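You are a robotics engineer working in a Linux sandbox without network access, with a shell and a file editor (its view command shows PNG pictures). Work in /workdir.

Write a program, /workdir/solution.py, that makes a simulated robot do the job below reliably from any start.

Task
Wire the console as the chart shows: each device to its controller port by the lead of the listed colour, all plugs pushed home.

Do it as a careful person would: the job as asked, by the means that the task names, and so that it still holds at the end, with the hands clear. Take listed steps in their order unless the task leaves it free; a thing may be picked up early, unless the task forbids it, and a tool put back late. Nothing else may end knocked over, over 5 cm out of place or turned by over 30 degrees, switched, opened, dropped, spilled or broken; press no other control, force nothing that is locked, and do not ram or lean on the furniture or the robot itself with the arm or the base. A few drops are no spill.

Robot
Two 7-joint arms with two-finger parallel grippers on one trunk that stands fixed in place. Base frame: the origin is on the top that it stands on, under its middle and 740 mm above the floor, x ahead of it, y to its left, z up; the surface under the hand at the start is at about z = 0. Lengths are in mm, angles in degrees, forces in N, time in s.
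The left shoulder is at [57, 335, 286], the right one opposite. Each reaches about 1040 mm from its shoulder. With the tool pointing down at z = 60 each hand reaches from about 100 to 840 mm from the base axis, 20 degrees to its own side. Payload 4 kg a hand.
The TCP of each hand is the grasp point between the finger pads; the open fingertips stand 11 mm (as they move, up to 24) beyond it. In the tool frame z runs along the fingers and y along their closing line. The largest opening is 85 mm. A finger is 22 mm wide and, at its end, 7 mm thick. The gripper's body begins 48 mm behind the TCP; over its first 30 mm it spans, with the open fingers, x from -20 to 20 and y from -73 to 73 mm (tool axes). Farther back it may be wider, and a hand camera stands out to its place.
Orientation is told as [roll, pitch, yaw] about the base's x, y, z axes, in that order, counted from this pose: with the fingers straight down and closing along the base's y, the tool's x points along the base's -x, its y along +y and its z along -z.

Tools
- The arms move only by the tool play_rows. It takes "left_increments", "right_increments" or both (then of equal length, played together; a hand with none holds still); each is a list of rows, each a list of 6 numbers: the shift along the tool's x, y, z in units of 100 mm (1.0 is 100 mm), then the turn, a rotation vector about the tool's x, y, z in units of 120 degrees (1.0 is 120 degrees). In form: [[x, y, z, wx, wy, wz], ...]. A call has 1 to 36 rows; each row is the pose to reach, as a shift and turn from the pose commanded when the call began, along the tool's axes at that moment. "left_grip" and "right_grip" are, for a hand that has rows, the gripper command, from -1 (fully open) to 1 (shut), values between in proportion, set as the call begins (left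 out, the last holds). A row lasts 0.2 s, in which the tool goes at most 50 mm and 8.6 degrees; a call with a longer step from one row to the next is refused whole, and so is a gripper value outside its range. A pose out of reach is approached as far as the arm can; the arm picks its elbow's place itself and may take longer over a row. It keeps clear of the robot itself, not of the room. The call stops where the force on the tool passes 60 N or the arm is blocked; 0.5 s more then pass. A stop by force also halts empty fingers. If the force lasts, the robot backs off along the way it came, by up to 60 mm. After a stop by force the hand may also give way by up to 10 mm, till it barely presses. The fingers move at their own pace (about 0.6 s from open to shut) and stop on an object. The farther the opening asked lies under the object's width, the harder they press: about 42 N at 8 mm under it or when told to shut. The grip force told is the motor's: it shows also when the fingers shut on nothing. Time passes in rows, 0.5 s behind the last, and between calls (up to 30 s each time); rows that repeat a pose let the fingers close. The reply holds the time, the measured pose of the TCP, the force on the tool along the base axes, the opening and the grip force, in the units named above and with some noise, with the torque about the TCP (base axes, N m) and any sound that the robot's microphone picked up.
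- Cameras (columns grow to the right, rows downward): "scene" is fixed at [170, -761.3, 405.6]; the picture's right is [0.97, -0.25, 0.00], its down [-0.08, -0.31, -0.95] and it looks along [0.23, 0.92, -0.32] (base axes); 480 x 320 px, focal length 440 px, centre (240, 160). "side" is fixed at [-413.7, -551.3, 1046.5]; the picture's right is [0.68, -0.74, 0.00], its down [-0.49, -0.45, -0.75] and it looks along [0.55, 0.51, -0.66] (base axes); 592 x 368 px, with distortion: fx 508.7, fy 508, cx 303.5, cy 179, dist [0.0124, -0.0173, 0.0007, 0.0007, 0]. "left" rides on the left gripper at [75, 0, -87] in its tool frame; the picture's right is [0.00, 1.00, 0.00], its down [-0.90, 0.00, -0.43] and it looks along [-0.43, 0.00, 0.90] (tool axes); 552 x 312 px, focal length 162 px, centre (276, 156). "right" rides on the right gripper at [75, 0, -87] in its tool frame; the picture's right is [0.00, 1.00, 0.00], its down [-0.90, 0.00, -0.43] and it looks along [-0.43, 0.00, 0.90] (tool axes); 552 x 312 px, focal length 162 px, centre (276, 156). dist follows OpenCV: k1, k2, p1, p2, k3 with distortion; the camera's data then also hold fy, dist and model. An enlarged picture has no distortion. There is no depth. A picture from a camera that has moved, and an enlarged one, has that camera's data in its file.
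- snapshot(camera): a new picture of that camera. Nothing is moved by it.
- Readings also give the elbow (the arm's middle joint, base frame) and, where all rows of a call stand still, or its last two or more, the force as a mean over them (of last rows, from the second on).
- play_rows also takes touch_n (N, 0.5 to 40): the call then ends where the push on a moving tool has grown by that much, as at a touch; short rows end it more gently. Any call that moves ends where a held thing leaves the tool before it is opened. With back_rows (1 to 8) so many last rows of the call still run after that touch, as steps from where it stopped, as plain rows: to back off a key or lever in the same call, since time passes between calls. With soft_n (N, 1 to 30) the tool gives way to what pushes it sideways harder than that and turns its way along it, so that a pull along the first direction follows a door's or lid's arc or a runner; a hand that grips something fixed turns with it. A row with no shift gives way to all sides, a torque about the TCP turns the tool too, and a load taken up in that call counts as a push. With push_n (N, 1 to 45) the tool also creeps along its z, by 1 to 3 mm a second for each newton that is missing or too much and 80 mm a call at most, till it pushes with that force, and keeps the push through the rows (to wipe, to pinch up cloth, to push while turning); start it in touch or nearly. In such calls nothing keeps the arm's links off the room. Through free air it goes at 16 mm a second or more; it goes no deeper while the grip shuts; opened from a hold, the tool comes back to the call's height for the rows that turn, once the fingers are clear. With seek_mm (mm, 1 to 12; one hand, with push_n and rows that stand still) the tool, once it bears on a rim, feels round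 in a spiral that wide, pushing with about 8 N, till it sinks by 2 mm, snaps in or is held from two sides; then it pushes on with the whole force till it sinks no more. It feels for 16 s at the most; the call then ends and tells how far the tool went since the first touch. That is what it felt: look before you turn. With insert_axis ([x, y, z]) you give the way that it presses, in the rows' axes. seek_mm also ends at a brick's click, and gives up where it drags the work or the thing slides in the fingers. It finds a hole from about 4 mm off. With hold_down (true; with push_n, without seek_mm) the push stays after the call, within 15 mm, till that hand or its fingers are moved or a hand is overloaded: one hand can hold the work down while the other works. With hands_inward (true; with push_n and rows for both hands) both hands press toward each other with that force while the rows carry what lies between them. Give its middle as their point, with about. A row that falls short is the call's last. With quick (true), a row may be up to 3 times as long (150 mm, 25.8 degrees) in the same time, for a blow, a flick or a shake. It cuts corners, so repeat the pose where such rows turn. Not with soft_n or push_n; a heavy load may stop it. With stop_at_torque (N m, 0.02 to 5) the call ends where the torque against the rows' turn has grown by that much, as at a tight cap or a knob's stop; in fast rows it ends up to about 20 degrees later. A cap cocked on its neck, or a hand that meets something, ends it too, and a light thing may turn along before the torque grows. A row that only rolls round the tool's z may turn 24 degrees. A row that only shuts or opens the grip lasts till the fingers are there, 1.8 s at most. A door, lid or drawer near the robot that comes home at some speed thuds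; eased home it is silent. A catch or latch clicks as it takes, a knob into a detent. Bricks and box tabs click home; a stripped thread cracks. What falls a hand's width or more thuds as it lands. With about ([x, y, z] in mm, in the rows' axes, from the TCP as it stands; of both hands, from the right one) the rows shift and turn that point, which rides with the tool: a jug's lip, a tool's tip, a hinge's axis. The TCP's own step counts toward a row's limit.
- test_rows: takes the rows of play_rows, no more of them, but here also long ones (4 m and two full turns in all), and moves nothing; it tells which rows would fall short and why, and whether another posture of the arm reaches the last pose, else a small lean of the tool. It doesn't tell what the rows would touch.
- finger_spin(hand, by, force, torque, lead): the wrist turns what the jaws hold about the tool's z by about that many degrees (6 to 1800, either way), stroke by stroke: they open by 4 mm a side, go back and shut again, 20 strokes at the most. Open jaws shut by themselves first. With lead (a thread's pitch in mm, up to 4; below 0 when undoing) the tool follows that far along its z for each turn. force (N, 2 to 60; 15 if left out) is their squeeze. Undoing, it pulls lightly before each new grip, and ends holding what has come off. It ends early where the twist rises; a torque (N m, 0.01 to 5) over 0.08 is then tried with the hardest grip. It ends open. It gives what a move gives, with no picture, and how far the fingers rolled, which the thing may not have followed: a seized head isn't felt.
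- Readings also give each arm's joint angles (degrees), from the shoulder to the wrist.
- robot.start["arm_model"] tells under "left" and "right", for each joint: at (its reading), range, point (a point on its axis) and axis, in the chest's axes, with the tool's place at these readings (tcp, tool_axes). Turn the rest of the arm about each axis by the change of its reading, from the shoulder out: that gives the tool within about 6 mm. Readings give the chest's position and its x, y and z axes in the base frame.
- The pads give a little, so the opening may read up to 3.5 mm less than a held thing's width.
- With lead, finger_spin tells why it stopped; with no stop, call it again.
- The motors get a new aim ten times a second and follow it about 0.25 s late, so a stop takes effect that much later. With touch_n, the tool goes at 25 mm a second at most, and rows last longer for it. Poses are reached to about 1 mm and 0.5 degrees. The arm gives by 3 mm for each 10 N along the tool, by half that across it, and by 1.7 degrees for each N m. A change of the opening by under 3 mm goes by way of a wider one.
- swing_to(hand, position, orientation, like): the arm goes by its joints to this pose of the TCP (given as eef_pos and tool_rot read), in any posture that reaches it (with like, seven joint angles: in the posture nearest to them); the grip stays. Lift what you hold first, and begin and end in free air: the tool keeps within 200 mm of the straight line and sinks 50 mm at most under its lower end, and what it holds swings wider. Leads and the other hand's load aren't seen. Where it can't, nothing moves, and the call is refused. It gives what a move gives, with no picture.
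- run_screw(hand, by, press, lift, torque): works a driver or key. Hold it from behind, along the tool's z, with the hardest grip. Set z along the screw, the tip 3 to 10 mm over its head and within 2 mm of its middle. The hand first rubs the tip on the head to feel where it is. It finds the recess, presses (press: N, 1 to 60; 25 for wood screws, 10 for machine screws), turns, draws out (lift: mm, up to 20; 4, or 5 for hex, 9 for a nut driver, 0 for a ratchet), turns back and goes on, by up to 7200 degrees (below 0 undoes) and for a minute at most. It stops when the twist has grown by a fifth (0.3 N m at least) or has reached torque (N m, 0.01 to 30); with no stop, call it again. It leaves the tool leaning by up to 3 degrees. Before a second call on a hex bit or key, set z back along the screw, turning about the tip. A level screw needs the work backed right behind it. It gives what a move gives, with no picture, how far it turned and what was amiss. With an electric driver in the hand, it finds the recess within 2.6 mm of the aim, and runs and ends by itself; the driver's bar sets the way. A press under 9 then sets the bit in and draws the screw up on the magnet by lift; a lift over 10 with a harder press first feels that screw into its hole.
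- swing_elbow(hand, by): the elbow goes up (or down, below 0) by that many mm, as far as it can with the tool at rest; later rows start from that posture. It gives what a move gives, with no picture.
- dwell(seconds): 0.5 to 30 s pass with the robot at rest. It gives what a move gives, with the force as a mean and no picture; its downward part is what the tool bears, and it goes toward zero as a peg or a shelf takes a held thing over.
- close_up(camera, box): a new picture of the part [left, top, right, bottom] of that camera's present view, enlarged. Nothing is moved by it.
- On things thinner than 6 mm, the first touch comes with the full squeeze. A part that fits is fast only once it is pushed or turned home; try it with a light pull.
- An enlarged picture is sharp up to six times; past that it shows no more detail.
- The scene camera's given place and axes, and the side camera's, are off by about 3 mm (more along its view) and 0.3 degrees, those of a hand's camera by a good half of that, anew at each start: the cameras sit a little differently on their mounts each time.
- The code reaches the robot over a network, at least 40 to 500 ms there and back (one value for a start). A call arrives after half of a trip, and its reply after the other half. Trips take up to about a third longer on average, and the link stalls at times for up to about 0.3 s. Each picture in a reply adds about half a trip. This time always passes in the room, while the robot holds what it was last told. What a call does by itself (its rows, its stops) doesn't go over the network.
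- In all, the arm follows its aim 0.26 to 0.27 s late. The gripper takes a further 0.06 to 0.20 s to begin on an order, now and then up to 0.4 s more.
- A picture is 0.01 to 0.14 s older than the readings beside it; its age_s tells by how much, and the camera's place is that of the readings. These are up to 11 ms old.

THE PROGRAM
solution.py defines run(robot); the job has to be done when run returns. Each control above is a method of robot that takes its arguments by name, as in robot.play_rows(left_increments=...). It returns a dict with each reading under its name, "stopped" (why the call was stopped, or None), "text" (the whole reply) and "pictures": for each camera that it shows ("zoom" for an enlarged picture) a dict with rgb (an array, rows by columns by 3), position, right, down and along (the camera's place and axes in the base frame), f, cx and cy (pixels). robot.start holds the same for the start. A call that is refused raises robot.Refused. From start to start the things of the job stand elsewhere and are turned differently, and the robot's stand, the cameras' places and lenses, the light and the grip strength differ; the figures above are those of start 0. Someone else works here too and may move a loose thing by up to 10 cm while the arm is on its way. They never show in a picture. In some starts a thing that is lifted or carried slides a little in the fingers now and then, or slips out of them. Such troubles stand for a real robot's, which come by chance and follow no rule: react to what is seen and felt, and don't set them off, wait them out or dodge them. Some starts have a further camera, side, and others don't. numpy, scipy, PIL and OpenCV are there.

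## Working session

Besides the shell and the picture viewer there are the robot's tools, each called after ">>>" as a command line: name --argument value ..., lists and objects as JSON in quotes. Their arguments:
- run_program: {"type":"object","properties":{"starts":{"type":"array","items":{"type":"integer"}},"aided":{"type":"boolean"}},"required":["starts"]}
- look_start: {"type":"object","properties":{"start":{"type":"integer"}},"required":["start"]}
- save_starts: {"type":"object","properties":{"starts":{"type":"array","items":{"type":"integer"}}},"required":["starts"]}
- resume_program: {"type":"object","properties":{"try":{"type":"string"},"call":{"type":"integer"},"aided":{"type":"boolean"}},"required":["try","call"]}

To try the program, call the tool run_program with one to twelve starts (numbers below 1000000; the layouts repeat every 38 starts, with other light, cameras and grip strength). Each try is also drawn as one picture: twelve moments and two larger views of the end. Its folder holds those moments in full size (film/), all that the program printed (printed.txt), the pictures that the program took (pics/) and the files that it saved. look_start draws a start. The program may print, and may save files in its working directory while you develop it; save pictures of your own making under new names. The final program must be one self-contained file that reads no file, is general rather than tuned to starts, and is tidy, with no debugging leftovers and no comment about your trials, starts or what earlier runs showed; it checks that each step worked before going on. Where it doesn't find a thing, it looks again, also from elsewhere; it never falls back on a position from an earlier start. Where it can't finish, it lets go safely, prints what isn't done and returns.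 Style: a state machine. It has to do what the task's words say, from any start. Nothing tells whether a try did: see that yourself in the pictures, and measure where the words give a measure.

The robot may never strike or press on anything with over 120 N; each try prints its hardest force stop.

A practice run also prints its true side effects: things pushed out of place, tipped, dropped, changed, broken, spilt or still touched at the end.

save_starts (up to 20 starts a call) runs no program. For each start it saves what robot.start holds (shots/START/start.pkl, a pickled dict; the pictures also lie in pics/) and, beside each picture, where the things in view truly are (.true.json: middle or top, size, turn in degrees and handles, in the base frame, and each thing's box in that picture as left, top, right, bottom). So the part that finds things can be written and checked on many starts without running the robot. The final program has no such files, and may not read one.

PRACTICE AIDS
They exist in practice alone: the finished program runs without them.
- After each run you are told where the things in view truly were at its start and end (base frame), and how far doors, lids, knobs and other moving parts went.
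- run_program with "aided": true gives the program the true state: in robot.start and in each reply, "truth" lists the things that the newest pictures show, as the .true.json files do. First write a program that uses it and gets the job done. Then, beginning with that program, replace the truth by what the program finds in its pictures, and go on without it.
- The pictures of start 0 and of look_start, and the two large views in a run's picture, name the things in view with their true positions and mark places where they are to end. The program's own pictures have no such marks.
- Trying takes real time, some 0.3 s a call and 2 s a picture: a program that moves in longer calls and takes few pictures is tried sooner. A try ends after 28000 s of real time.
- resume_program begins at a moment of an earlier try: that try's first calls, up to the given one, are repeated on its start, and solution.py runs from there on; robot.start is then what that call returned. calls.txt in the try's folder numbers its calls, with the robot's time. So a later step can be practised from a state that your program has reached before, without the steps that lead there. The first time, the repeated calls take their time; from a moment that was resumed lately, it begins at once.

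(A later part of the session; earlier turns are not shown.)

```bash
cd /workdir/dev; cat src/c_view.py src/d_console.py src/f_plugs.py src/f_table.py
```

```text
# ---------------------------------------------------------------- pictures

class View:
    """A picture of the hand camera with the camera's place, corrected for how it sits on its mount."""

    def __init__(self, picture, mount, white):
        self.rgb = np.asarray(picture["rgb"])[..., :3].astype(np.float32)
        self.white = white
        self.f, self.centre = picture["f"], np.array([picture["cx"], picture["cy"]])
        given = np.column_stack([picture[name] for name in ("right", "down", "along")])
        self.given = np.array(picture["position"], float), Rotation.from_matrix(given).as_matrix()
        self.remount(mount)

    def remount(self, mount):
        position, axes = self.given
        self.position = position + axes @ mount[:3]
        self.axes = axes @ Rotation.from_rotvec(mount[3:6], degrees=True).as_matrix()

    @cached_property
    def colours(self):
        """For each colour of lead, and for the table's wood, how far each pixel is of it (0 to 1)."""
        balanced = cv2.GaussianBlur(self.rgb, (0, 0), 0.7) / self.white
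        level = balanced.max(2)
        r, g, b = np.moveaxis(balanced / (level[..., None] + 0.01), -1, 0)
        lit = ramp(level, 0.08, 0.16)
        maps = {"red": ramp(r - np.maximum(g, b), 0.34, 0.52) * lit,
                "yellow": ramp(np.minimum(r, g) - b, 0.27, 0.42) * ramp(g / (r + 0.01), 0.6, 0.7) * lit,
                "green": ramp(g - np.maximum(r, b), 0.07, 0.22) * lit,
                "blue": ramp(b - np.maximum(r, g), 0.1, 0.3) * lit,
                "white": ramp(np.minimum(r, b), 0.7, 0.88) * ramp(level, 0.45, 0.7)}
        maps["wood"] = ramp(r - b, 0.15, 0.25) * ramp(level, 0.2, 0.3) * (1 - np.max(list(maps.values()), 0))
        return {name: image.astype(np.float32) for name, image in maps.items()}

    @cached_property
    def tones(self):
        """The picture on a scale on which an edge counts the same in light and shade."""
        return np.log(cv2.GaussianBlur(self.rgb, (0, 0), 0.8) + 12)

    def depth(self, points):
        return (points - self.position) @ self.axes[:, 2]

    def project(self, points):
        local = (np.asarray(points, float) - self.position) @ self.axes
        return self.centre + self.f * local[..., :2] / np.maximum(local[..., 2:], 1.0)

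    def rays(self, pixels):
        flat = (pixels - self.centre) / self.f
        return np.concatenate([flat, np.ones_like(flat[..., :1])], -1) @ self.axes.T

    def at_height(self, pixels, z):
        """Where the rays through the pixels meet a level plane."""
        rays = self.rays(pixels)
        return self.position + rays * ((z - self.position[2]) / np.minimum(rays[..., 2], -1e-3))[..., None]

    def holds(self, pixels, rim=0):
        size = np.array(self.rgb.shape[1::-1])
        return ((pixels >= rim) & (pixels <= size - 1 - rim)).all(-1)

    def sees(self, points):
        return self.holds(self.project(points)) & in_clear_view((points - self.position) @ self.axes)

    def sample(self, image, points):
        return lookup(image, self.project(points))


def lookup(image, pixels):
    """The image's values between its pixels."""
    flat = np.clip(pixels, -1e4, 1e4).reshape(-1, 2).astype(np.float32)
    padded = np.pad(flat, ((0, -len(flat) % 1024), (0, 0))).reshape(-1, 1024, 2)
    values = cv2.remap(image, padded, None, cv2.INTER_LINEAR, borderMode=cv2.BORDER_REPLICATE)
    return values.reshape(-1, *image.shape[2:])[:len(flat)].reshape(*pixels.shape[:-1], *image.shape[2:])


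class Eye:
    """The camera on a hand."""

    def __init__(self, robot, hand):
        self.robot, self.hand = robot, hand
        self.lens = robot.start["pictures"][hand.side]
        self.mount = np.zeros(6)
        self.white = np.full(3, 200.0)

    def shoot(self, points):
        """A picture from where the hand is, enlarged as far as it still takes in the points."""
        position, axes = self.hand.pose
        local = (np.asarray(points, float) - position - axes @ CAMERA_AT) @ axes @ CAMERA_AXES
        size = np.array(self.lens["rgb"].shape[1::-1], float)
        pixels = [self.lens["cx"], self.lens["cy"]] + self.lens["f"] * local[:, :2] / np.maximum(local[:, 2:], 1.0)
        low, high = np.clip(pixels.min(0) - 3, 0, size), np.clip(pixels.max(0) + 3, 0, size)
        share = max(((high - low) / size).max(), 1 / 6)
        if share > 0.9:
            picture = self.robot.snapshot(camera=self.hand.side)["pictures"][self.hand.side]
        else:
            half = share * size / 2
            middle = np.clip((low + high) / 2, half, size - half)
            box = np.clip([middle - half, middle + half], 0, size).ravel().tolist()
            picture = self.robot.close_up(camera=self.hand.side, box=box)["pictures"]["zoom"]
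        return View(picture, self.mount, self.white)

    def look(self, places, points, across=None):
        """A picture of the points from the first of the places that the camera can be brought to."""
        for place in places:
            try:
                self.hand.travel(self.hand.stances_to_look(place, points, across)[:6])
            except Setback:
                continue
            return self.shoot(points)
        raise Setback("the camera can't be brought to look there")


# ---------------------------------------------------------------- the console

def peak_of(scores):
    """The highest score and its place (column, row), to a fraction of a cell."""
    row, column = np.unravel_index(scores.argmax(), scores.shape)
    place = np.array([column, row], float)
    if 0 < row < scores.shape[0] - 1 and 0 < column < scores.shape[1] - 1:
        for k, (a, b, c) in enumerate((scores[row, column - 1:column + 2], scores[row - 1:row + 2, column])):
            place[k] += 0.5 * (a - c) / min(a - 2 * b + c, -1e-9)
    return float(scores[row, column]), place


def sheet(xs, ys, z):
    """Points of a level plane, laid out like a picture's pixels."""
    x, y = np.meshgrid(xs, ys)
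    return np.dstack([x, y, np.full(x.shape, z)])


def find_console(view, around):
    """The console's rough place, by its dark and light halves and its outline; and how well that fits."""
    x, y, _ = np.moveaxis(sheet(np.arange(-180, 181, 5), np.arange(-125, 126, 5), DECK), -1, 0)
    outside = ((np.abs(x) > CONSOLE_HALF[0]) | (np.abs(y) > CONSOLE_HALF[1])).astype(np.float32)
    light = ((y > -13) | (y < -97) | (np.abs(x) > 153)).astype(np.float32)[4:-4, 4:-4]
    brightness = np.log(view.rgb.mean(2) + 10)
    warmth = ramp((view.rgb[..., 0] - view.rgb[..., 2]) / (view.rgb[..., 0] + view.rgb[..., 2] + 20), -0.15, 0.35)
    span = np.arange(-520, 521, 5)
    plane = sheet(span, span, DECK)
    best = (-1.0, None)
    for yaw in range(-180, 180, 4):
        place = Place(*around[:2], yaw)
        seen = view.sample(np.dstack([brightness, warmth]), place.to_base(plane))
        scores = (cv2.matchTemplate(seen[4:-4, 4:-4, 0].copy(), light, cv2.TM_CCOEFF_NORMED)
                  + cv2.matchTemplate(seen[..., 1].copy(), outside, cv2.TM_CCOEFF_NORMED)) / 2
        score, cell = peak_of(scores)
        if score > best[0]:
            best = score, Place(*place.to_base([*(span[0] + 5 * cell + [180, 125]), 0])[:2], yaw)
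    return best[1], best[0]


def find_rings(view, console, names, reach):
    """Where in the picture the sockets' rings are, each sought within reach of its expected place."""
    cell = 0.5
    radius = np.linalg.norm(sheet(*[np.arange(-13, 13.1, cell)] * 2, 0), axis=-1)
    disc = ramp(RING - radius, -0.4, 0.4).astype(np.float32)
    mask = ((radius > 4.5) & (radius < 13)).astype(np.float32)
    span = np.arange(-13 - reach, 13.1 + reach, cell)
    found = {}
    for name in names:
        socket = np.array([*SOCKETS[name], 0])
        pixels = view.project(console.to_base(sheet(span, span, DECK) + socket))
        if not view.sees(console.to_base(grid((-11, 11), (-11, 11), (DECK,)) + socket)).all():
            continue
        patch = lookup(view.rgb.max(2), pixels)
        scores = cv2.matchTemplate(patch, disc if name in PORTS else 1 - disc, cv2.TM_CCOEFF_NORMED, mask=mask)
        score, place = peak_of(np.nan_to_num(scores, posinf=0, neginf=0))
        offset = place * cell - reach
        if score > 0.8 and np.abs(offset).max() < reach - cell:
            found[name] = view.project(console.to_base(socket + [*offset, DECK]))
    return found


def is_covered(view, hole):
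    """Whether something of another colour is seen across a socket's ring."""
    tones = view.sample(view.tones, hole + np.multiply.outer([5, 6.5, 8], heading(np.arange(0, 360, 10)))).reshape(-1, 3)
    hues = tones - tones.mean(1, keepdims=True)
    return (np.linalg.norm(hues - np.median(hues, 0), axis=1) > 0.22).mean() > 0.1


def ring_errors(view, console, rings):
    """How far, in mm across the line of sight, the rings are seen from where the console has them."""
    points = console.to_base([[*SOCKETS[name], DECK] for name in rings])
    return (view.project(points) - list(rings.values())) * view.depth(points)[:, None] / view.f


def fit_console(views, console, calibrate=False, reach=14):
    """The console's place from its rings; to calibrate, the camera's place on its mount is fitted along with it."""
    def errors(x):
        if calibrate:
            for view in views:
                view.remount(x[3:])
        parts = [ring_errors(view, Place(*x[:3]), rings).ravel() for view, rings in zip(views, sightings) if rings]
        return np.concatenate(parts + [0.04 * x[3:6], 0.3 * x[6:]])

    x = np.r_[console.x, console.y, console.yaw, np.zeros(6 * calibrate)]
    for _ in range(2):
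        sightings = [find_rings(view, Place(*x[:3]), SOCKETS, reach) for view in views]
        if min(map(len, sightings)) < 3:
            raise Setback("the console's sockets aren't seen")
        x = least_squares(errors, x, loss="soft_l1", f_scale=0.3).x
        reach = 5
    if np.median(np.abs(errors(x))) > 1.0:
        raise Setback("the console's sockets don't fit its pattern")
    return Place(*x[:3]), x[3:]


def panel_colour(view, console):
    """The colour of the console's light half, which serves as white."""
    points = console.to_base(grid((-105, -81, -43, -19, 19, 43, 81, 105), (33, 40, 47), (DECK,)))
    return np.median(view.sample(view.rgb, points), 0)


# ---------------------------------------------------------------- the plugs

# Points on and around a plug's outline: along its axis, across it, and the weight of its colour there.
OUTLINE = np.vstack([np.c_[points, np.full(len(points), weight / len(points))] for weight, points in (
    (0.40, grid((-12, -7, -2.5, 2, 7), (-5.2, 0, 5.2))),
    (0.20, grid((FACE - 1.3,), (-4.5, -2, 2, 4.5))),
    (0.15, grid((REAR + 1.3,), (-5, 5))),
    (0.25, np.vstack([grid((-19, -21.5, -24), (-1.4, 1.4)), grid((-28, -31), (0,))])),
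    (-0.40, grid((-12, -7, -2.5, 2, 7), (-7.8, 7.8))),
    (-0.25, grid((FACE + 1.3, FACE + 4), (-4.7, 4.7))),
    (-0.15, grid((FACE + 3, 19, 29, 33), (0,))),
    (-0.20, grid((REAR - 1.5, -23), (-5.8, 5.8))))])


# The edges of a plug: along its axis, out from it, the angle round it from the side that faces the camera,
# the edge's normal (along and out), and its weight. Angles over 90 are the far rims of the body's ends.
EDGES = np.vstack([np.c_[points, np.full(len(points), weight / len(points))] for weight, points in (
    (0.18, grid((FACE - 0.1,), (6.2,), np.linspace(-66, 66, 7), (1,), (0,))),
    (0.08, grid((FACE - 0.1,), (6.2,), (-150, -128, 128, 150), (1,), (0,))),
    (0.18, grid((REAR + 0.1,), (6.2,), np.linspace(-66, 66, 7), (-1,), (0,))),
    (0.10, grid((REAR + 0.1,), (6.2,), (-134, -120, 120, 134), (-1,), (0,))),
    (0.08, grid((19, 22.5), (1.75,), (-90, 90), (0,), (1,))),
    (0.20, grid((TIP - 0.1,), (0.6,), (-90, 0, 90), (1,), (0,))),
    (0.06, grid((-23,), (3.0,), (-90, 90), (0,), (1,))),
    (0.12, grid((TAIL,), (2.6,), (-60, 0, 60), (-1,), (0,))))])


def plug_scores(view, colour, middles, axes):
    """How well plugs in these poses match the picture (1 at best)."""
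    sight = unit(middles - view.position)
    side = unit(np.cross(axes, sight))
    cosine = np.abs((axes * sight).sum(-1, keepdims=True))
    along, across, weight = OUTLINE.T
    end = np.sign(along) * (np.minimum(np.abs(along - FACE), np.abs(along - REAR)) < 4.5)
    bulge = end * np.sqrt(np.maximum(RADIUS ** 2 - across ** 2, 0)) * cosine / np.sqrt(1.05 - cosine ** 2)
    points = middles[:, None] + (along + bulge)[..., None] * axes[:, None] + across[:, None] * side[:, None]
    pixels = view.project(points)
    return np.where(view.holds(pixels), lookup(view.colours[colour], pixels), 0.5) @ weight


def fit_plug(views, colour, plug, moves, turns, span=1.0):
    """The best pose near the given one, and its score. It may shift along the moves and turn about the turns."""
    ways = len(moves) + len(turns)
    steps = grid(*[np.arange(-2, 3) if ways < 5 else (-1, 0, 1)] * ways)
    for size in span * np.array([2.0, 2.0, 1.5, 1.0, 1.0, 0.6, 0.4, 0.25]):
        middles = plug.middle + size * steps[:, :len(moves)] @ np.reshape(moves, (-1, 3))
        axes = unit(plug.axis + np.cross(size * 0.06 * steps[:, len(moves):] @ np.reshape(turns, (-1, 3)), plug.axis))
        scores = np.mean([plug_scores(view, colour, middles, axes) for view in views], 0)
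        best = scores > scores.max() - 0.003
        plug = Plug(middles[best].mean(0), unit(axes[best].mean(0)))
    return plug, float(scores.max())


def edge_scores(views, middles, axes, reach):
    """How well the edges of plugs in these poses lie within reach of edges in the picture (0.5 is very well).

    Further views show the same plug at the same place of the picture; only the edges that all have count.
    """
    eye = views[0].position
    side = unit(np.cross(axes, middles - eye))
    own_axes = np.stack([axes, np.cross(axes, side), side], 1)
    along, out, angle, normal_along, normal_out, weight = EDGES.T
    hidden = normal_along * (((eye - middles) * axes).sum(1, keepdims=True) - along) < 0
    radial = heading(angle)[:, [2, 0, 1]] * np.where(hidden & (np.abs(angle) > 90), -1, 1)[..., None]
    points = middles[:, None] + (out[:, None] * radial + np.outer(along, [1, 0, 0])) @ own_axes
    normals = (normal_out[:, None] * radial + np.outer(normal_along, [1, 0, 0])) @ own_axes
    pixels = views[0].project(points + np.multiply.outer(reach * np.array([-3, -1, 1, 3]), normals))
    contrasts = np.linalg.norm(np.diff([lookup(view.tones, pixels) for view in views], axis=1), axis=-1)
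    return (contrasts[:, 1] / (contrasts.sum(1) + 0.12)).min(0) @ weight


def fit_held(views, plug, position, axes):
    """The pose of a plug between the pads of a hand in this pose, where it may have slid and turned; and its score.

    Its distance from the camera shows poorly, so it is taken to pass near the same spot of the pads as before.
    """
    hinge, sight = axes[:, 1], unit(plug.middle - views[0].position)
    pivot = plug.at((position + (FINGERTIP - BITE) * axes[:, 2] - plug.middle) @ plug.axis)
    moves = np.array([np.cross(hinge, sight), sight, hinge])
    coarse = grid(np.arange(-12, 12.1, 0.5), np.arange(-6, 7, 3), (-0.5, 0, 0.5), (-3, 0, 3))
    fine = grid(*[np.arange(-2, 3)] * 4) * [0.3, 1.2, 0.25, 1.2]
    fits = []
    for best in np.outer(np.arange(-54, 64, 9), [0, 0, 0, 1]):
        for changes, reach in ((coarse, 0.5), (fine, 0.3), (fine / 2, 0.25), (fine / 4, 0.25)):
            tries = best + changes
            turn = np.radians(tries[:, 3:])
            plugs = Plug(plug.middle + tries[:, :3] @ moves,
                         plug.axis * np.cos(turn) + np.cross(hinge, plug.axis) * np.sin(turn))
            astray = np.cross(plugs.middle - pivot, plugs.axis) @ hinge
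            scores = (edge_scores(views, plugs.middle, plugs.axis, reach)
                      - 0.04 * astray ** 2 / (astray ** 2 + 6) - 0.02 * turn[:, 0] ** 2 / (turn[:, 0] ** 2 + 0.02))
            best = tries[scores.argmax()]
        fits.append((plugs[scores.argmax()], float(scores.max())))
    return max(fits, key=lambda fit: fit[1])


def is_standing(view, plug, colour):
    """Whether the picture shows a plug's body where it stands when it is home."""
    parts = plug.at(FACE - np.array([[2, 4, 6], [14, 18, 22]]))
    return view.holds(view.project(parts)).all() and view.sample(view.colours[colour], parts).mean(1).min() > 0.3


def standing_height(views, plug, colour):
    """How far above this pose a plug is seen to stand in its socket, or None if the socket is empty."""
    if not any(is_standing(view, plug, colour) for view in views):
        return None
    shifts = grid((-1, 0, 1), (-1, 0, 1), np.arange(-2, 14))
    middles, axes = plug.middle + shifts, np.tile(plug.axis, (len(shifts), 1))
    scores = np.mean([edge_scores([view], middles, axes, 0.8) + 0.3 * plug_scores(view, colour, middles, axes)
                      for view in views], 0)
    return shifts[(scores - 0.03 * (shifts[:, 2] > 3)).argmax(), 2]


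def in_plain_sight(view, room, points):
    """Whether nothing known stands between the camera and each point."""
    sight = points[:, None] + np.linspace(0, 0.9, 30)[:, None] ** 2 * (view.position - points)[:, None]
    balls = room.fixed_balls()
    past = segment_distance(balls[:, :3], points[:, None], view.position) - balls[:, 3]
    return (view.sees(points) & (past.min(1) > 0)
            & (np.minimum(room.to_ground(sight), room.to_things(sight)).min(1) > 0))


def find_plugs(view, room):
    """For each colour, the plugs that lie on the table or the console, the clearest first."""
    cell = 1.5
    radius = np.linalg.norm(sheet(*[np.arange(-15, 15.1, cell)] * 2, 0), axis=-1)
    core, around = radius < 5.5, (radius > 9) & (radius < 15)
    kernel = (core / core.sum() - around / around.sum()).astype(np.float32)
    tries = grid(np.arange(-12, 13, 3), (-1.5, 0, 1.5), np.arange(0, 360, 15))
    axes = heading(tries[:, 2])
    shifts = tries[:, :1] * axes + tries[:, 1:2] * np.cross(UP, axes)
    found = []
    for ground, (length, width) in ((0.0, (650, 450)), (DECK, CONSOLE_HALF + 15)):
        plane = room.console.to_base(sheet(np.arange(-length, length, cell), np.arange(-width, width, cell), ground + RADIUS))
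        pixels, seen = view.project(plane), view.sees(plane)
        for colour in COLOURS:
            if colour == "white" and ground:
                continue
            blobs = cv2.filter2D(lookup(view.colours[colour], pixels) * seen, -1, kernel)
            peaks = (blobs > 0.36) & (blobs == cv2.dilate(blobs, np.ones((11, 11))))
            spots = plane[peaks][np.argsort(-blobs[peaks])]
            for spot in spots[(room.ground(spots) == ground) & in_plain_sight(view, room, spots)][:15]:
                scores = plug_scores(view, colour, spot + shifts, axes)
                if scores.max() > 0.4:
                    guess = Plug(spot + shifts[scores.argmax()], axes[scores.argmax()])
                    found.append((colour, *fit_plug([view], colour, guess, np.eye(3)[:2], [UP], 0.6)))
    plugs = {colour: [] for colour in COLOURS}
    for colour, plug, score in sorted(found, key=lambda entry: -entry[2]):
        others = [other.at(np.array([-32.0, -20, -8, 4])) for other in plugs[colour]]
        apart = [segment_distance(other, view.position, plug.middle).min() for other in others]
        if (score > (0.7 if colour == "white" else 0.6) and min(apart, default=99) > 9
                and in_plain_sight(view, room, plug.middle[None])[0]):
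            plugs[colour].append(plug)
    return plugs


def trace_cord(view, room, plug, colour, length):
    """Follows the cord back from a lying plug. Yields each place where it lies alone as a plug that is PINCH ahead."""
    point, way = plug.at(TAIL), azimuth_of(-plug.axis)
    for behind in range(10, length + 1, 10):
        point[2] = max(point[2] - 1.5, room.ground(point) + 2)
        ways = way + np.arange(-40, 41, 4)
        ahead = view.sample(view.colours[colour], point + np.multiply.outer([5, 10, 14, 18], heading(ways))).mean(0)
        if ahead.max() < 0.4 or not view.sees(point):
            return
        way = ways[(ahead - 0.003 * np.abs(ways - way)).argmax()]
        point = point + 10 * heading(way)
        beside = point + np.multiply.outer([-6, 6], heading(way + 90)) + np.multiply.outer([[-8], [0], [8]], heading(way))
        if behind > 10 and clutter(view, room, beside).max() < 0.5:
            yield Plug(point * [1, 1, 0] + (room.ground(point) + RADIUS) * UP - PINCH * heading(way), -heading(way))


def clutter(view, room, points):
    """How far each point on the ground is covered by a lead, as the picture shows it."""
    painted = np.max([view.sample(view.colours[name], points) for name in COLOURS if name != "white"], 0)
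    white = view.sample(view.colours["white"], points) * ~room.on_console(points, 10)
    return np.maximum(painted, white) * view.sees(points)


class Table:
    """What the latest pictures showed of the table top."""
    CELL, CORNER, SIZE = 2.5, np.array([-100.0, -600.0]), (900, 1350)

    def __init__(self):
        self.points = sheet(*(low + np.arange(0, size, self.CELL) for low, size in zip(self.CORNER, self.SIZE)), 2.0)
        self.shares = {name: np.zeros(self.points.shape[:2], np.float32) for name in (*COLOURS, "wood")}

    def note(self, view, room):
        pixels = view.project(self.points)
        steep = np.linalg.norm(self.points - view.position, axis=-1) < 1.8 * view.position[2]
        seen = view.sees(self.points) & steep & ~room.on_console(view.at_height(pixels, DECK), 5)
        for name, share in self.shares.items():
            share[seen] = lookup(view.colours[name], pixels[seen])

    def room_at(self, points, colour):
        """How far the table is bare around each point, but for the lead of this colour."""
        wood = self.shares["wood"]
        others = np.max([self.shares[name] for name in COLOURS if name not in (colour, "white")], 0)
        own = cv2.dilate(self.shares[colour], cv2.getStructuringElement(cv2.MORPH_ELLIPSE, (13, 13))) > 0.4
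        own &= cv2.dilate(others, np.ones((3, 3))) < 0.2
        bare = (wood > 0.5) | (own & (cv2.GaussianBlur(wood, (0, 0), 10) > 0.55))
        distance = self.CELL * cv2.distanceTransform(bare.astype(np.uint8), cv2.DIST_L2, 5)
        return lookup(distance, (points[..., :2] - self.CORNER) / self.CELL)
```

```bash
cd /workdir/dev; cat src/g_plan.py
```

```text
# ---------------------------------------------------------------- planning

PLUGGING_SLANTS = (35, 30, 42, 50)
CARRYING_SLANTS = (90, 70, 110, 50, 130, 35, 145)
BITE, STANDOFF, DROP, LIFT, HOVER, BACK = 5.3, 70.0, 18.0, 75.0, 95.0, 45.0
HANGING, LANDING, TRAIL, PIN_DOWN = 490.0, 335.0, 330.0, -89.0
ANEW, HOPELESS = 300.0, 900.0


def grip_of(slant, flipped=False, back=0.0):
    """A plug in the tool frame, taken with the fingers at this angle to it and their tips just off the ground."""
    acute = np.radians(min(slant, 180 - slant))
    if slant in PLUGGING_SLANTS and not flipped:
        corner = FACE - 4.4 - 2 * PAD_HALF * np.sin(acute)
    else:
        corner = (FACE + REAR) / 2 - np.sign(90.1 - slant) * min(BITE * (np.tan(acute) - 1 / np.tan(acute)) / 2, PAD_HALF)
    sine, cosine = np.sin(np.radians(slant)), np.cos(np.radians(slant))
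    axis, up = np.array([sine, 0, cosine]), np.array([cosine, 0, -sine])
    middle = np.array([-PAD_HALF * np.sign(90.1 - slant), 0, FINGERTIP]) + BITE * up + (back - corner) * axis
    mirror = [-1 if flipped else 1, 1, 1]
    return Plug(middle * mirror, axis * mirror)


def on_cord(grip):
    """Whether this grip has the lead by its cord, behind the plug."""
    return (FINGERTIP * UP - grip.middle) @ grip.axis < REAR - PAD_HALF


def girths(grip):
    """The least and the most that the opening reads with a lead in this grip."""
    return (1.2, 7.0) if on_cord(grip) else (10.5, 15.5)


def taking_pose(plug, grip):
    """The hand's pose that holds a lying plug by this grip; also for many plugs at once."""
    axes = frame(-UP, plug.axis) @ frame(UP, grip.axis).T
    return plug.middle - axes @ grip.middle, axes


def seated_pose(socket, grip, side):
    """The hand's pose that has the held plug home in the socket, with the camera on the given side."""
    axes = frame(heading(side), -UP) @ frame(-UP, grip.axis).T
    return socket - axes @ grip.at(FACE), axes


def standoff(position, axes, distance=STANDOFF):
    """Where the hand waits before it takes a plug, which it sees from there just beyond the fingertips."""
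    if axes[2, 0] > 0.3:
        return position - distance * axes @ unit([0.15, 0, 1]) + DROP * UP
    return position - distance * axes @ unit([0.45, 0, 1])


def nearness(points, places):
    """The cost of being near places that have been tried before."""
    distances = np.linalg.norm(points[:, None, :2] - np.reshape(places, (-1, 3))[:, :2], axis=-1)
    return 250 * ramp(distances, 70, 20).sum(1)


@dataclass
class Step:
    """A way for the hand to work: its pose and opening, its grip, and the posture to begin from."""
    position: np.ndarray
    axes: np.ndarray
    width: float
    grip: Plug
    posture: np.ndarray
    cost: float

    @property
    def plug(self):
        return self.grip.to_base(self.position, self.axes)

    @property
    def level_axes(self):
        """The level directions toward the camera's side and across the fingers."""
        return unit(self.axes[:, :2].T * [1, 1, 0])


def best_of(steps, count=12):
    return sorted(steps, key=lambda step: step.cost)[:count]


class Planner:
    """Chooses how to take, carry, lay down and plug in."""

    def __init__(self, room, table, hand):
        self.room, self.table, self.hand = room, table, hand
        self.failed = []

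    def steps(self, position, axes, width, grip, postures, cost):
        """The steps at a pose, one for each posture; none where the hand has failed before."""
        if not len(postures) or any(np.linalg.norm(position - step.position) < 7
                                    and angle_between(axes.T, step.axes.T).max() < 20 for step in self.failed):
            return []
        return [Step(position, axes, width, grip, q, cost + strain) for q, strain in zip(postures, self.hand.strain(postures))]

    def from_here(self, steps, weight=1.0):
        """The best of the steps, counting the way to them."""
        for step in steps:
            step.cost += weight * joint_travel(step.posture, self.hand.joints)
        return best_of(steps)

    def brush(self, position, axes, width):
        """The cost of the hand's brushing the cords of standing plugs."""
        return 3 * max(-hand_to_balls(position[None], axes[None], width, self.room.arches())[0], 0)

    def free_run(self, position, axes, width, way, clearance):
        """How far along a way, given as its end, the hand keeps this clearance."""
        path = position + np.outer(np.linspace(0, 1, 40), way)
        free = hand_fits(self.room, path, axes, width) > clearance
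        return path[max(np.argmin(np.r_[free, False]) - 1, 0)]

    # ---- taking

    def room_to_take(self, plug, grip):
        """The opening with which the hand fits around a lying plug, and the clearance it has then."""
        position, axes = taking_pose(plug, grip)
        above = position + DROP * UP
        path = np.vstack([position + np.outer([0, 0.5, 2], DROP * UP), np.linspace(above, standoff(position, axes), 4)])
        room = copy.copy(self.room)
        room.lying = [other for other in room.lying if np.linalg.norm(other.middle - plug.middle) > 9]
        widths = np.array([OPEN, AJAR]) - 8 * on_cord(grip)
        wide, narrow = (hand_fits(room, path, axes, width).min() for width in widths)
        return (widths[0], wide) if wide > min(3, narrow - 1) else (widths[1], narrow - 1)

    def takings(self, plug, grip, view=None):
        """The ways to take a lying plug by this grip."""
        position, axes = taking_pose(plug, grip)
        width, gap = self.room_to_take(plug, grip)
        if gap < 0:
            return []
        cost = 15 * max(4 - gap, 0) + self.brush(position, axes, width)
        if view:
            tips = grid(np.arange(-PAD_HALF, 12, 4), np.outer((-1, 1), width / 2 + np.array([-3, 2, 7])).ravel(), (FINGERTIP,))
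            feet = position + tips @ axes.T
            feet = feet[feet[:, 2] < feet[:, 2].min() + 5]
            feet[:, 2] = plug.middle[2] - 4.5
            cost += 1500 * clutter(view, self.room, feet).mean()
        for distance in (STANDOFF, 0.55 * STANDOFF):
            wait = standoff(position, axes, distance)
            q = self.hand.stances(wait, axes, [position - wait, position + LIFT * UP - wait])
            if len(q):
                return self.steps(position, axes, width, grip, q, cost + STANDOFF - distance)
        return []

    def direct(self, plugs, name, view, cord_way):
        """The best ways to take one of the plugs so that it can be plugged in."""
        steps = []
        for slant in PLUGGING_SLANTS:
            grip = grip_of(slant)
            takings = [step for plug in plugs for step in self.takings(plug, grip, view)]
            ends = self.pluggings(name, grip, cord_way) if takings else []
            postures, costs = np.array([end.posture for end in ends]), np.array([end.cost for end in ends])
            for step in takings if ends else ():
                step.cost += (0.5 * joint_travel(step.posture, postures) + costs).min() + 5 * abs(slant - PLUGGING_SLANTS[0])
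                steps.append(step)
            if min((step.cost for step in steps), default=np.inf) < 150:
                break
        return self.from_here(steps, 0.3)

    def aside(self, plugs, view, back=0.0):
        """The best ways to take one of the plugs, or the cord this far behind it, only to lay it down elsewhere."""
        steps = []
        for plug, slant, flipped in itertools.product(plugs, CARRYING_SLANTS, (False, True)):
            for step in self.takings(plug, grip_of(slant, flipped, back), view):
                step.cost += 2 * abs(slant - 90)
                steps.append(step)
        return self.from_here(steps, 0.3)

    def pinches(self, plugs, colour, view, length):
        """The best ways to take the cord within this length of one of the plugs."""
        steps = []
        for plug in plugs:
            for step in self.aside(list(trace_cord(view, self.room, plug, colour, length))[::2], view, PINCH):
                step.cost += ANEW + np.linalg.norm(step.plug.middle - plug.middle)
                steps.append(step)
        return best_of(steps)

    def trouble(self, plug):
        """What it would cost to take a plug that lay like this: ANEW if only to lay it down again."""
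        for slant in (35, 50):
            steps = self.takings(plug, grip_of(slant))
            if steps:
                return min(best_of(steps)[0].cost + 5 * (slant - 35), ANEW - 50)
        return ANEW if any(self.takings(plug, grip_of(90, flipped)) for flipped in (False, True)) else HOPELESS

    # ---- plugging in

    def room_to_plug(self, position, axes):
        path = position + np.vstack([np.outer([0, 15, 30, 50, HOVER], UP), np.outer([-20, -BACK], axes[:, 2])])
        return hand_fits(self.room, path, axes, AJAR + 2).min()

    def pluggings(self, name, grip, cord_way):
        """The ways to bring a held plug home; its cord leaves on the side away from the camera."""
        steps, socket, balls = [], self.room.socket(name), self.room.fixed_balls()
        for side in np.arange(0, 360, 15) + self.room.console.yaw:
            position, axes = seated_pose(socket, grip, side)
            gap = self.room_to_plug(position, axes)
            if gap > 1:
                q = self.hand.stances(position + HOVER * UP, axes, [-HOVER * UP, -HOVER * UP - BACK * axes[:, 2]])
                sight = segment_distance(balls[:, :3], socket, position + 22 * UP + axes @ CAMERA_AT) - balls[:, 3]
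                cost = (15 * max(4 - gap, 0) + self.brush(position, axes, AJAR) + 10 * np.clip(8 - sight.min(), 0, 8)
                        + 0.004 * angle_between(-heading(side), cord_way) ** 2)
                steps += self.steps(position, axes, AJAR + 2, grip, q, cost)
        return steps

    def passings(self, point, grip, goal, pitch):
        """Postures, best first, in which the held plug's cord hangs near the point; the plug is best at this pitch."""
        found, costs = [], []
        for side, tilt in grid(np.arange(0, 360, 20), (PIN_DOWN, -45, 0)):
            level = np.cos(np.radians(tilt))
            plug = Plug(point + (30 + 20 * level) * heading(side) + (FACE + 64 * level) * UP, heading(side, tilt))
            found.append(self.hand.arm.postures(*taking_pose(plug, grip)))
            costs += [3 * abs(tilt - pitch)] * len(found[-1])
        q = np.vstack(found)
        if not len(q):
            return q
        order = np.argsort(np.hypot(joint_travel(q, self.hand.joints), joint_travel(q, goal)) + self.hand.strain(q) + costs)
        return q[order[self.hand.gap(q)[order] > 20]][:6]

    # ---- laying down

    def spots(self, colour, least):
        """Points of the table with this much room around them, and the room that each has."""
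        points = self.room.console.to_base(grid(np.arange(-460, 421, 20), np.arange(-320, 321, 20), (RADIUS,)))
        free = np.minimum(self.table.room_at(points, colour), self.room.to_furniture(points + 70 * UP) - 45)
        keep = (free > least) & ~self.room.on_console(points, least)
        return points[keep], free[keep]

    def landing(self, colour, names, avoid):
        """Which socket the first plug of a lead goes to, and how the other one is to land on the way there."""
        points, free = self.spots(colour, 10)
        retake, choices = grip_of(PLUGGING_SLANTS[0]), []
        for name in names:
            away = (points - self.room.socket(name)) * [1, 1, 0]
            plugs, reach = Plug(points, unit(away)), np.linalg.norm(away, axis=1)
            costs = 5 * np.maximum(75 - free, 0) + 1.5 * np.abs(reach - 0.63 * CORD) + nearness(points, avoid)
            costs[(reach > 0.74 * CORD) | (reach < 0.35 * CORD)] += HOPELESS
            costs[self.hand.arm.slack(plugs.at(TIP) + HANGING * UP, TOOL_DOWN) < -30] += HOPELESS
            order = np.argsort(costs)[:80]
            pose = taking_pose(plugs[order], retake)
            awkward = (self.hand.arm.slack(*pose) < 30) | (hand_fits(self.room, *pose, OPEN) < 3)
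            for k in order[np.argsort(costs[order] + ANEW / 2 * awkward)[:8]]:
                short = Plug(plugs[k].at(-30), plugs[k].axis)
                troubles = [self.trouble(plug) for plug in (plugs[k].turned(-30), short, plugs[k].turned(30))]
                choices.append((costs[k] + np.mean(troubles), name, plugs[k]))
        if not choices:
            raise Setback("there is no room on the table for the lead")
        return min(choices, key=lambda choice: choice[0])[1:]

    def layings(self, colour, grip, anchor, avoid):
        """The best ways to lay the held plug on bare table so that it can be taken at a slant.

        A plug stays as it is laid only if its cord trails behind it: from the anchor, or else from
        the place where the other plug is landed first.
        """
        points, free = self.spots(colour, 18)
        azimuths = np.arange(0, 360, 20)
        plugs = Plug(points.repeat(len(azimuths), 0), np.tile(heading(azimuths), (len(points), 1)))
        costs = 6 * np.maximum(50 - free.repeat(len(azimuths)), 0) + nearness(plugs.middle, avoid)
        if anchor is None:
            trail = plugs.middle - np.multiply.outer(np.linspace(0.2, 1, 5) * TRAIL, plugs.axis)
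            bare = self.table.room_at(trail[-1], colour)
            costs += 3 * np.maximum(50 - bare, 0) + 0.2 * np.linalg.norm(trail[-1] - self.hand.pose[0], axis=1)
            costs[(bare < 8) | self.room.on_console(trail, 30).any(0) | (self.room.to_furniture(trail + 70 * UP) < 50).any(0)
                  | (self.hand.arm.slack(trail[-1] + HANGING * UP, TOOL_DOWN) < 10)] = np.inf
        else:
            drawn = (plugs.middle - anchor) * [1, 1, 0]
            reach = np.linalg.norm(drawn, axis=1)
            costs += 4 * np.maximum(angle_between(plugs.axis, drawn) - 10, 0) + 1.5 * np.abs(reach - 0.7 * CORD)
            costs[reach > 0.8 * CORD] = np.inf
        retake = grip_of(PLUGGING_SLANTS[0])
        for later, least in ((retake, 35), (grip, 15)):
            costs[self.hand.arm.slack(*taking_pose(plugs, later)) < least] = np.inf
        steps, places = [], 0
        for batch in np.array_split(np.argsort(costs)[:np.isfinite(costs).sum()], 30):
            for k in batch[hand_fits(self.room, *taking_pose(plugs[batch], retake), OPEN + 16) > 5] if len(batch) else ():
                ways = self.takings(plugs[k], grip)
                if not ways or self.trouble(plugs[k]) >= ANEW:
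                    continue
                trouble = np.mean([self.trouble(plugs[k].turned(angle)) for angle in (-25, 25)])
                for step in ways:
                    step.cost += costs[k] + 2 * trouble
                steps, places = steps + ways, places + 1
                if places > 24:
                    return self.from_here(steps, 0.3)
        return self.from_here(steps, 0.3)
```

```bash
cd /workdir/dev; sed -n 1,290p src/h_job.py
```

```text
# ---------------------------------------------------------------- the job

def around(point, half, heights=(0.0,)):
    """The corners and middle of a level square about a point, at each height over it."""
    return point + grid((-half, 0, half), (-half, 0, half), heights)


class Job:
    """The state machine. Each state is a method that does one step, checks it and returns the next state."""
    PATIENCE, LAYINGS = 30, 5

    def __init__(self, robot):
        self.robot, self.room, self.table = robot, Room(), Table()
        self.hand = Hand(robot, "left", self.room)
        self.eye = Eye(robot, self.hand)
        self.planner = Planner(self.room, self.table, self.hand)
        self.leads, self.expected, self.raised = {}, {}, {}
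        self.tried = {colour: [] for colour in COLOURS}
        self.delays = Counter()
        self.chart_view = self.view = self.colour = self.socket = self.hole = self.cord_way = None
        self.plugs = self.step = self.taken = None
        self.direct = self.surveyed = self.inspected = False
        self.setbacks = self.pushes = self.sweeps = self.layings = self.presses = 0

    def run(self):
        state = self.make_room
        while state:
            try:
                state = state()
            except Exception as setback:
                isinstance(setback, Setback) or __import__("traceback").print_exc(file=__import__("sys").stdout)  # dev
                print(f"Setback in '{state.__name__}': {setback}.")
                state = self.after_setback(state)

    def after_setback(self, state):
        self.setbacks += 1
        self.delays[self.colour] += 4 if state in (self.find_plug, self.approach, self.lay_down) else 1
        if state in (self.take, self.regrip) and self.step:
            self.planner.failed.append(self.step)
        if self.hand.load:
            return self.let_fall if state == self.lay_down or self.setbacks >= self.PATIENCE else self.lay_down
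        return self.withdraw if self.setbacks < self.PATIENCE + 3 else self.report

    def open_sockets(self, colour):
        return [name for name in self.leads[colour] if name not in self.room.standing]

    @property
    def anchor(self):
        """Where the cord of the present lead is tied by a plug that is home."""
        names = [name for name in self.leads[self.colour] if name in self.room.standing]
        return self.room.seated(names[0]).at(TAIL) if names else None

    @property
    def far_way(self):
        """The way along the console that leads away from the loose leads."""
        return self.room.console.axes[:, 0]

    # ---- getting to know the place

    def make_room(self):
        """Raises both hands and draws the right arm back."""
        right = Hand(self.robot, "right", self.room)
        right.line(right.pose[0] * [1, 1, 0] + 430 * UP)
        right.swing(np.array([0, -30, 0, 100, 0, 95, right.joints[6]]))
        joints, own = right.arm.forward(right.joints)[2][0], self.hand.arm.shoulder
        self.room.posts += [(joints[0] * [1, 1, 0], joints[1], 55), (joints[1], joints[3], 55), (joints[3], joints[5], 55),
                            (joints[5], right.pose[0], 100), (own * [1, 1, 0], own, 50)]
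        self.hand.line(self.hand.pose[0] * [1, 1, 0] + 430 * UP, width=OPEN)
        return self.seek_console

    def seek_console(self):
        for x, y in ((330, 90), (300, -120), (350, 300), (230, 60)):
            view = self.eye.look([np.array([x, y, z]) for z in (560.0, 500.0)], around(np.array([x, y, 0.0]), 300))
            console, score = find_console(view, (x, y))
            if score > 0.5:
                self.room.console = fit_console([view], console)[0]
                self.eye.white = panel_colour(view, self.room.console)
                return self.seek_chart
        raise Setback("the console isn't found")

    def seek_chart(self):
        console = self.room.console
        behind = console.to_base(grid((-260, 0, 260), (130, 230), (0,)))
        points = np.vstack([behind, behind + console.axes[:, 1] * 110 + 200 * UP])
        for x, y, z in np.roll([(0, -50, 470), (-100, 0, 470), (80, -90, 450)], -self.setbacks, 0):
            view = self.eye.look([console.to_base([x, y, z]), console.to_base([x - 60, y, z + 30])], points)
            chart, score = find_chart(view, console)
            if score > 0.4:
                self.chart_view = self.eye.shoot(chart.to_base(on_card(*grid((-220, 220), (0, 245)).T)))
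                self.room.chart = chart = find_chart(self.chart_view, console)[0]
                self.room.wall = self.room.wall or Place(*chart.to_base([0, STAND_DEPTH + 35, 0])[:2], chart.yaw)
                return self.study_console
        raise Setback("the chart isn't found")

    def study_console(self):
        """Looks at the console from all sides: that tells how the camera sits. Reads the chart by its labels."""
        console = self.room.console
        rings = console.to_base(grid((-150, 0, 150), (-80, 55), (DECK,)))
        views, labels = [], {}
        for place, turned in (((120, -90, 270), 0), ((0, -20, 300), 0), ((0, -20, 300), 1), ((-190, -20, 250), 0)):
            places = [console.to_base(np.add(place, shift)) for shift in ((0, 0, 0), (-50, 0, 0), (-50, -30, 50))]
            views.append(self.eye.look(places, rings, -views[-1].axes[:, 0] if turned else None))
            if len(views) == 2:
                near = [self.eye.shoot(console.to_base(grid(xs, (-80, 30), (DECK,)))) for xs in ((-158, 5), (-32, 158))]
        self.room.console, self.eye.mount = fit_console(views, console, calibrate=True)
        self.eye.white = panel_colour(views[1], self.room.console)
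        for view in near:
            view.remount(self.eye.mount)
        for name, (x, _) in SOCKETS.items():
            labels[name] = label_words(near[x >= 0], self.room.console, name)
        rows = read_chart(self.chart_view, self.room.chart, labels)
        print("The chart says:", "; ".join(f"{device} to {port} by {colour}" for device, colour, port in rows))
        self.leads = {colour: sorted((device, port), key=SOCKETS.get) for device, colour, port in rows}
        return self.survey

    def survey(self):
        """Looks over the console and the table around it, and follows the console if it has been moved."""
        console = self.room.console
        points = console.to_base(grid((-250, 60, 370), (-240, -60, 100), (0,)))
        view = self.eye.look([console.to_base(place) for place in ((30, -70, 430), (-20, -20, 430), (0, 0, 480))], points)
        rough, score = find_console(view, (console.x, console.y))
        if score < 0.4:
            raise Setback("the console isn't seen")
        near = self.eye.shoot(rough.to_base(grid((-165, 165), (-70, 70), (DECK, 100))))
        for guess in (rough, console) if console.apart(rough) > 14 else (console,):
            try:
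                fitted = fit_console([near], guess)[0]
            except Setback:
                continue
            print("   console", round(score, 2), round(console.apart(rough)), round(console.apart(fitted), 1))  # dev
            if console.apart(fitted) > 3:
                self.room.console = fitted
            break
        self.table.note(view, self.room)
        return self.carry if self.hand.load else self.choose

    # ---- finding and taking a plug

    def choose(self):
        """Picks the next lead. The farthest go in first, so that no cord is drawn across a finished one."""
        colours = [colour for colour in self.leads if self.open_sockets(colour)]
        if not colours:
            return self.inspect
        self.inspected = False
        self.colour = min(colours, key=lambda c: (self.delays[c] // 4, -sum(SOCKETS[name][0] for name in self.leads[c])))
        return self.find_plug

    def lookouts(self):
        """Where to look for a plug, the likeliest first: (camera places, points to take in)."""
        console = self.room.console
        if self.colour in self.expected:
            spot = self.expected[self.colour] * [1, 1, 0]
            yield [spot + [x, 0, 330] for x in (0, 80, -80, 160)], around(spot, 140)
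        for x, y, half in ((-270, 0, (110, 290)), (-270, -170, (200, 160)), (-270, 190, (200, 160)),
                           (0, -40, (220, 190)), (-480, 0, (130, 290)), (300, -40, (170, 220))):
            points = console.to_base(grid((x - half[0], x, x + half[0]), (y - half[1], y, y + half[1]), (0,)))
            yield [console.to_base([x + dx, y + dy, 380]) for dx, dy in ((0, 0), (0, 80), (0, -80), (-90, 0))], points

    def find_plug(self):
        for places, points in self.lookouts():
            try:
                self.view = self.eye.look(places, points)
            except Setback:
                continue
            self.table.note(self.view, self.room)
            found = find_plugs(self.view, self.room)
            self.room.lying = [plug for plug in self.room.lying if not self.view.sees(plug.middle)] + sum(found.values(), [])
            self.plugs = found[self.colour][:len(self.open_sockets(self.colour))]
            if self.plugs:
                return self.approach
        return self.start_over(f"no loose {self.colour} plug is found")

    def approach(self):
        """Goes to a plug: to take it for its socket if that can be, else to lay it down in a better place."""
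        steps = self.planner.direct(self.plugs, self.open_sockets(self.colour)[0], self.view, self.far_way)
        self.direct = bool(steps)
        print("   found", [(*np.round(self.room.console.to_own(p.middle)).tolist(), round((azimuth_of(p.axis) - self.room.console.yaw + 180) % 360 - 180)) for p in self.plugs])  # dev
        if not steps and self.layings < self.LAYINGS:
            steps = self.planner.aside(self.plugs, self.view)
            if not steps or steps[0].cost > ANEW:
                length = 160 if self.anchor is None else 50
                steps = best_of(steps + self.planner.pinches(self.plugs, self.colour, self.view, length))
        if not steps and self.anchor is None and self.delays[self.colour] >= 4:
            self.room.lying = []
            steps = self.planner.aside(self.plugs, self.view)
        if not steps:
            return self.start_over(f"the hand has no room at the {self.colour} plug")
        self.go_to(steps)
        print(f"Taking {self.colour} at {np.round(self.room.console.to_own(self.step.plug.middle)[:2])} slant {angle_between(self.step.grip.axis, UP):.0f} cost {self.step.cost:.0f}", self.direct, 'CORD' * int(on_cord(self.step.grip)))  # dev
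        return self.take

    def start_over(self, reason):
        """A lead whose second plug can't be had is drawn out of the way by its first one."""
        if self.anchor is None or self.setbacks >= self.PATIENCE:
            raise Setback(reason)
        print(f"Unplugging the lead, as {reason}.")
        self.setbacks += 1
        self.socket = next(name for name in self.leads[self.colour] if name in self.room.standing)
        self.cord_way = (self.expected[self.colour] - self.anchor) * [1, 1, 0]
        return self.regrip

    def go_to(self, steps):
        self.step = None
        self.step = steps[self.hand.travel([step.posture for step in steps])]

    def take(self):
        """Looks at the plug from near, and grips it if it still lies there."""
        hand, step, plug = self.hand, self.step, self.step.plug
        if not on_cord(step.grip):
            plug, score = fit_plug([self.eye.shoot(around(plug.middle, 40))], self.colour, plug, np.eye(3)[:2], [UP], 1.3)
            print("   near", round(score, 2), np.round(plug.middle - step.plug.middle, 1)[:2], np.round(angle_between(plug.axis, step.plug.axis)))  # dev
            if score < 0.6:
                raise Setback(f"the {self.colour} plug isn't where it was seen")
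        position, axes = taking_pose(plug, step.grip)
        if not hand.line(position + DROP * UP, axes=axes, width=step.width, step=5, touch_n=8):
            raise Setback("the hand was stopped on its way to the plug")
        on_cord(step.grip) and self.eye.shoot(around(plug.middle, 70))  # dev
        drift = (hand.pose[0] - position) * [1, 1, 0]
        hand.line(position - drift - 2 * on_cord(step.grip) * UP, touch_n=6, step=3)
        if hand.pose[0][2] - position[2] > 2.5:
            raise Setback("the fingers came down on something")
        self.close_on(plug.to_tool(*hand.pose), self.anchor)
        self.room.lying = [other for other in self.room.lying if np.linalg.norm(other.middle - plug.middle) > 12]
        self.expected[self.colour] = plug.middle
        hand.line(hand.aim[0] + LIFT * UP, step=25)
        self.check_grip()
        if not self.direct:
            return self.lay_down
        return self.hoist if self.anchor is None else self.throw

    def close_on(self, plug, anchor):
        """Shuts the fingers on a plug that is at this place in the tool frame."""
        self.hand.grip(0)
        least, most = girths(self.step.grip)
        if not least < self.hand.width < most:
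            raise Setback(f"the fingers closed to {self.hand.width:.0f} mm, not on a plug")
        self.hand.load = Load(Plug(plug.middle * [1, 0, 1], unit(plug.axis * [1, 0, 1])), anchor)
        self.taken, self.pushes, self.surveyed = self.step, 0, False

    def check_grip(self):
        if self.hand.width < girths(self.taken.grip)[0]:
            self.hand.load = None
            self.hand.grip(AJAR)
            self.expected[self.colour] = self.hand.pose[0]
            raise Setback(f"the {self.colour} plug slipped out of the fingers")

    def regrip(self):
        """Takes hold of a plug that stands in its socket."""
        hand, grip = self.hand, grip_of(PLUGGING_SLANTS[0], back=2)
        self.go_over_socket(grip)
        position = self.step.position + self.raised.get(self.socket, 0) * UP
        hand.line(position - BACK * self.step.axes[:, 2], width=self.step.width, step=20)
        if not hand.line(position, step=4, touch_n=8):
            raise Setback("the hand was stopped on its way to the standing plug")
        try:
            self.close_on(grip, None)
        finally:
            if hand.width < RADIUS:
                del self.room.standing[self.socket]
                self.expected[self.colour] = hand.pose[0]
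        return self.pull_out if self.open_sockets(self.colour) else self.press

    def pull_out(self):
        hand = self.hand
        hand.line(hand.aim[0] + 18 * UP, step=3)
        if hand.heard("pop") or hand.width > RADIUS:
            del self.room.standing[self.socket]
        self.check_grip()
        hand.line(self.step.position + HOVER * UP, step=25)
        self.check_grip()
        return self.hoist

    # ---- carrying it

    def lay_down(self):
        """Lays the held plug where it is easy to take; failing that, back where it was."""
        hand, grip = self.hand, self.taken.grip
        steps = self.planner.layings(self.colour, grip, self.anchor, self.tried[self.colour])
        self.layings += 1 if steps else self.LAYINGS
        if steps and self.anchor is None:
            self.room.lying = [plug for plug in self.room.lying if plug not in self.plugs]
            steps = [step for step in steps if np.allclose(step.position, steps[0].position)]
            self.land_other_plug(steps[0].plug.at(-TRAIL), grip, steps[0].posture, pitch=0)
        elif not steps and self.taken.plug.axis[2] > -0.5:
            steps = self.planner.from_here(self.planner.takings(self.taken.plug, grip))
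        self.go_to(steps)
        print("   laying", self.layings, np.round(self.room.console.to_own(self.step.plug.middle)[:2]), round((azimuth_of(self.step.plug.axis) - self.room.console.yaw + 180) % 360 - 180), round(self.step.cost))  # dev
        self.check_grip()
```

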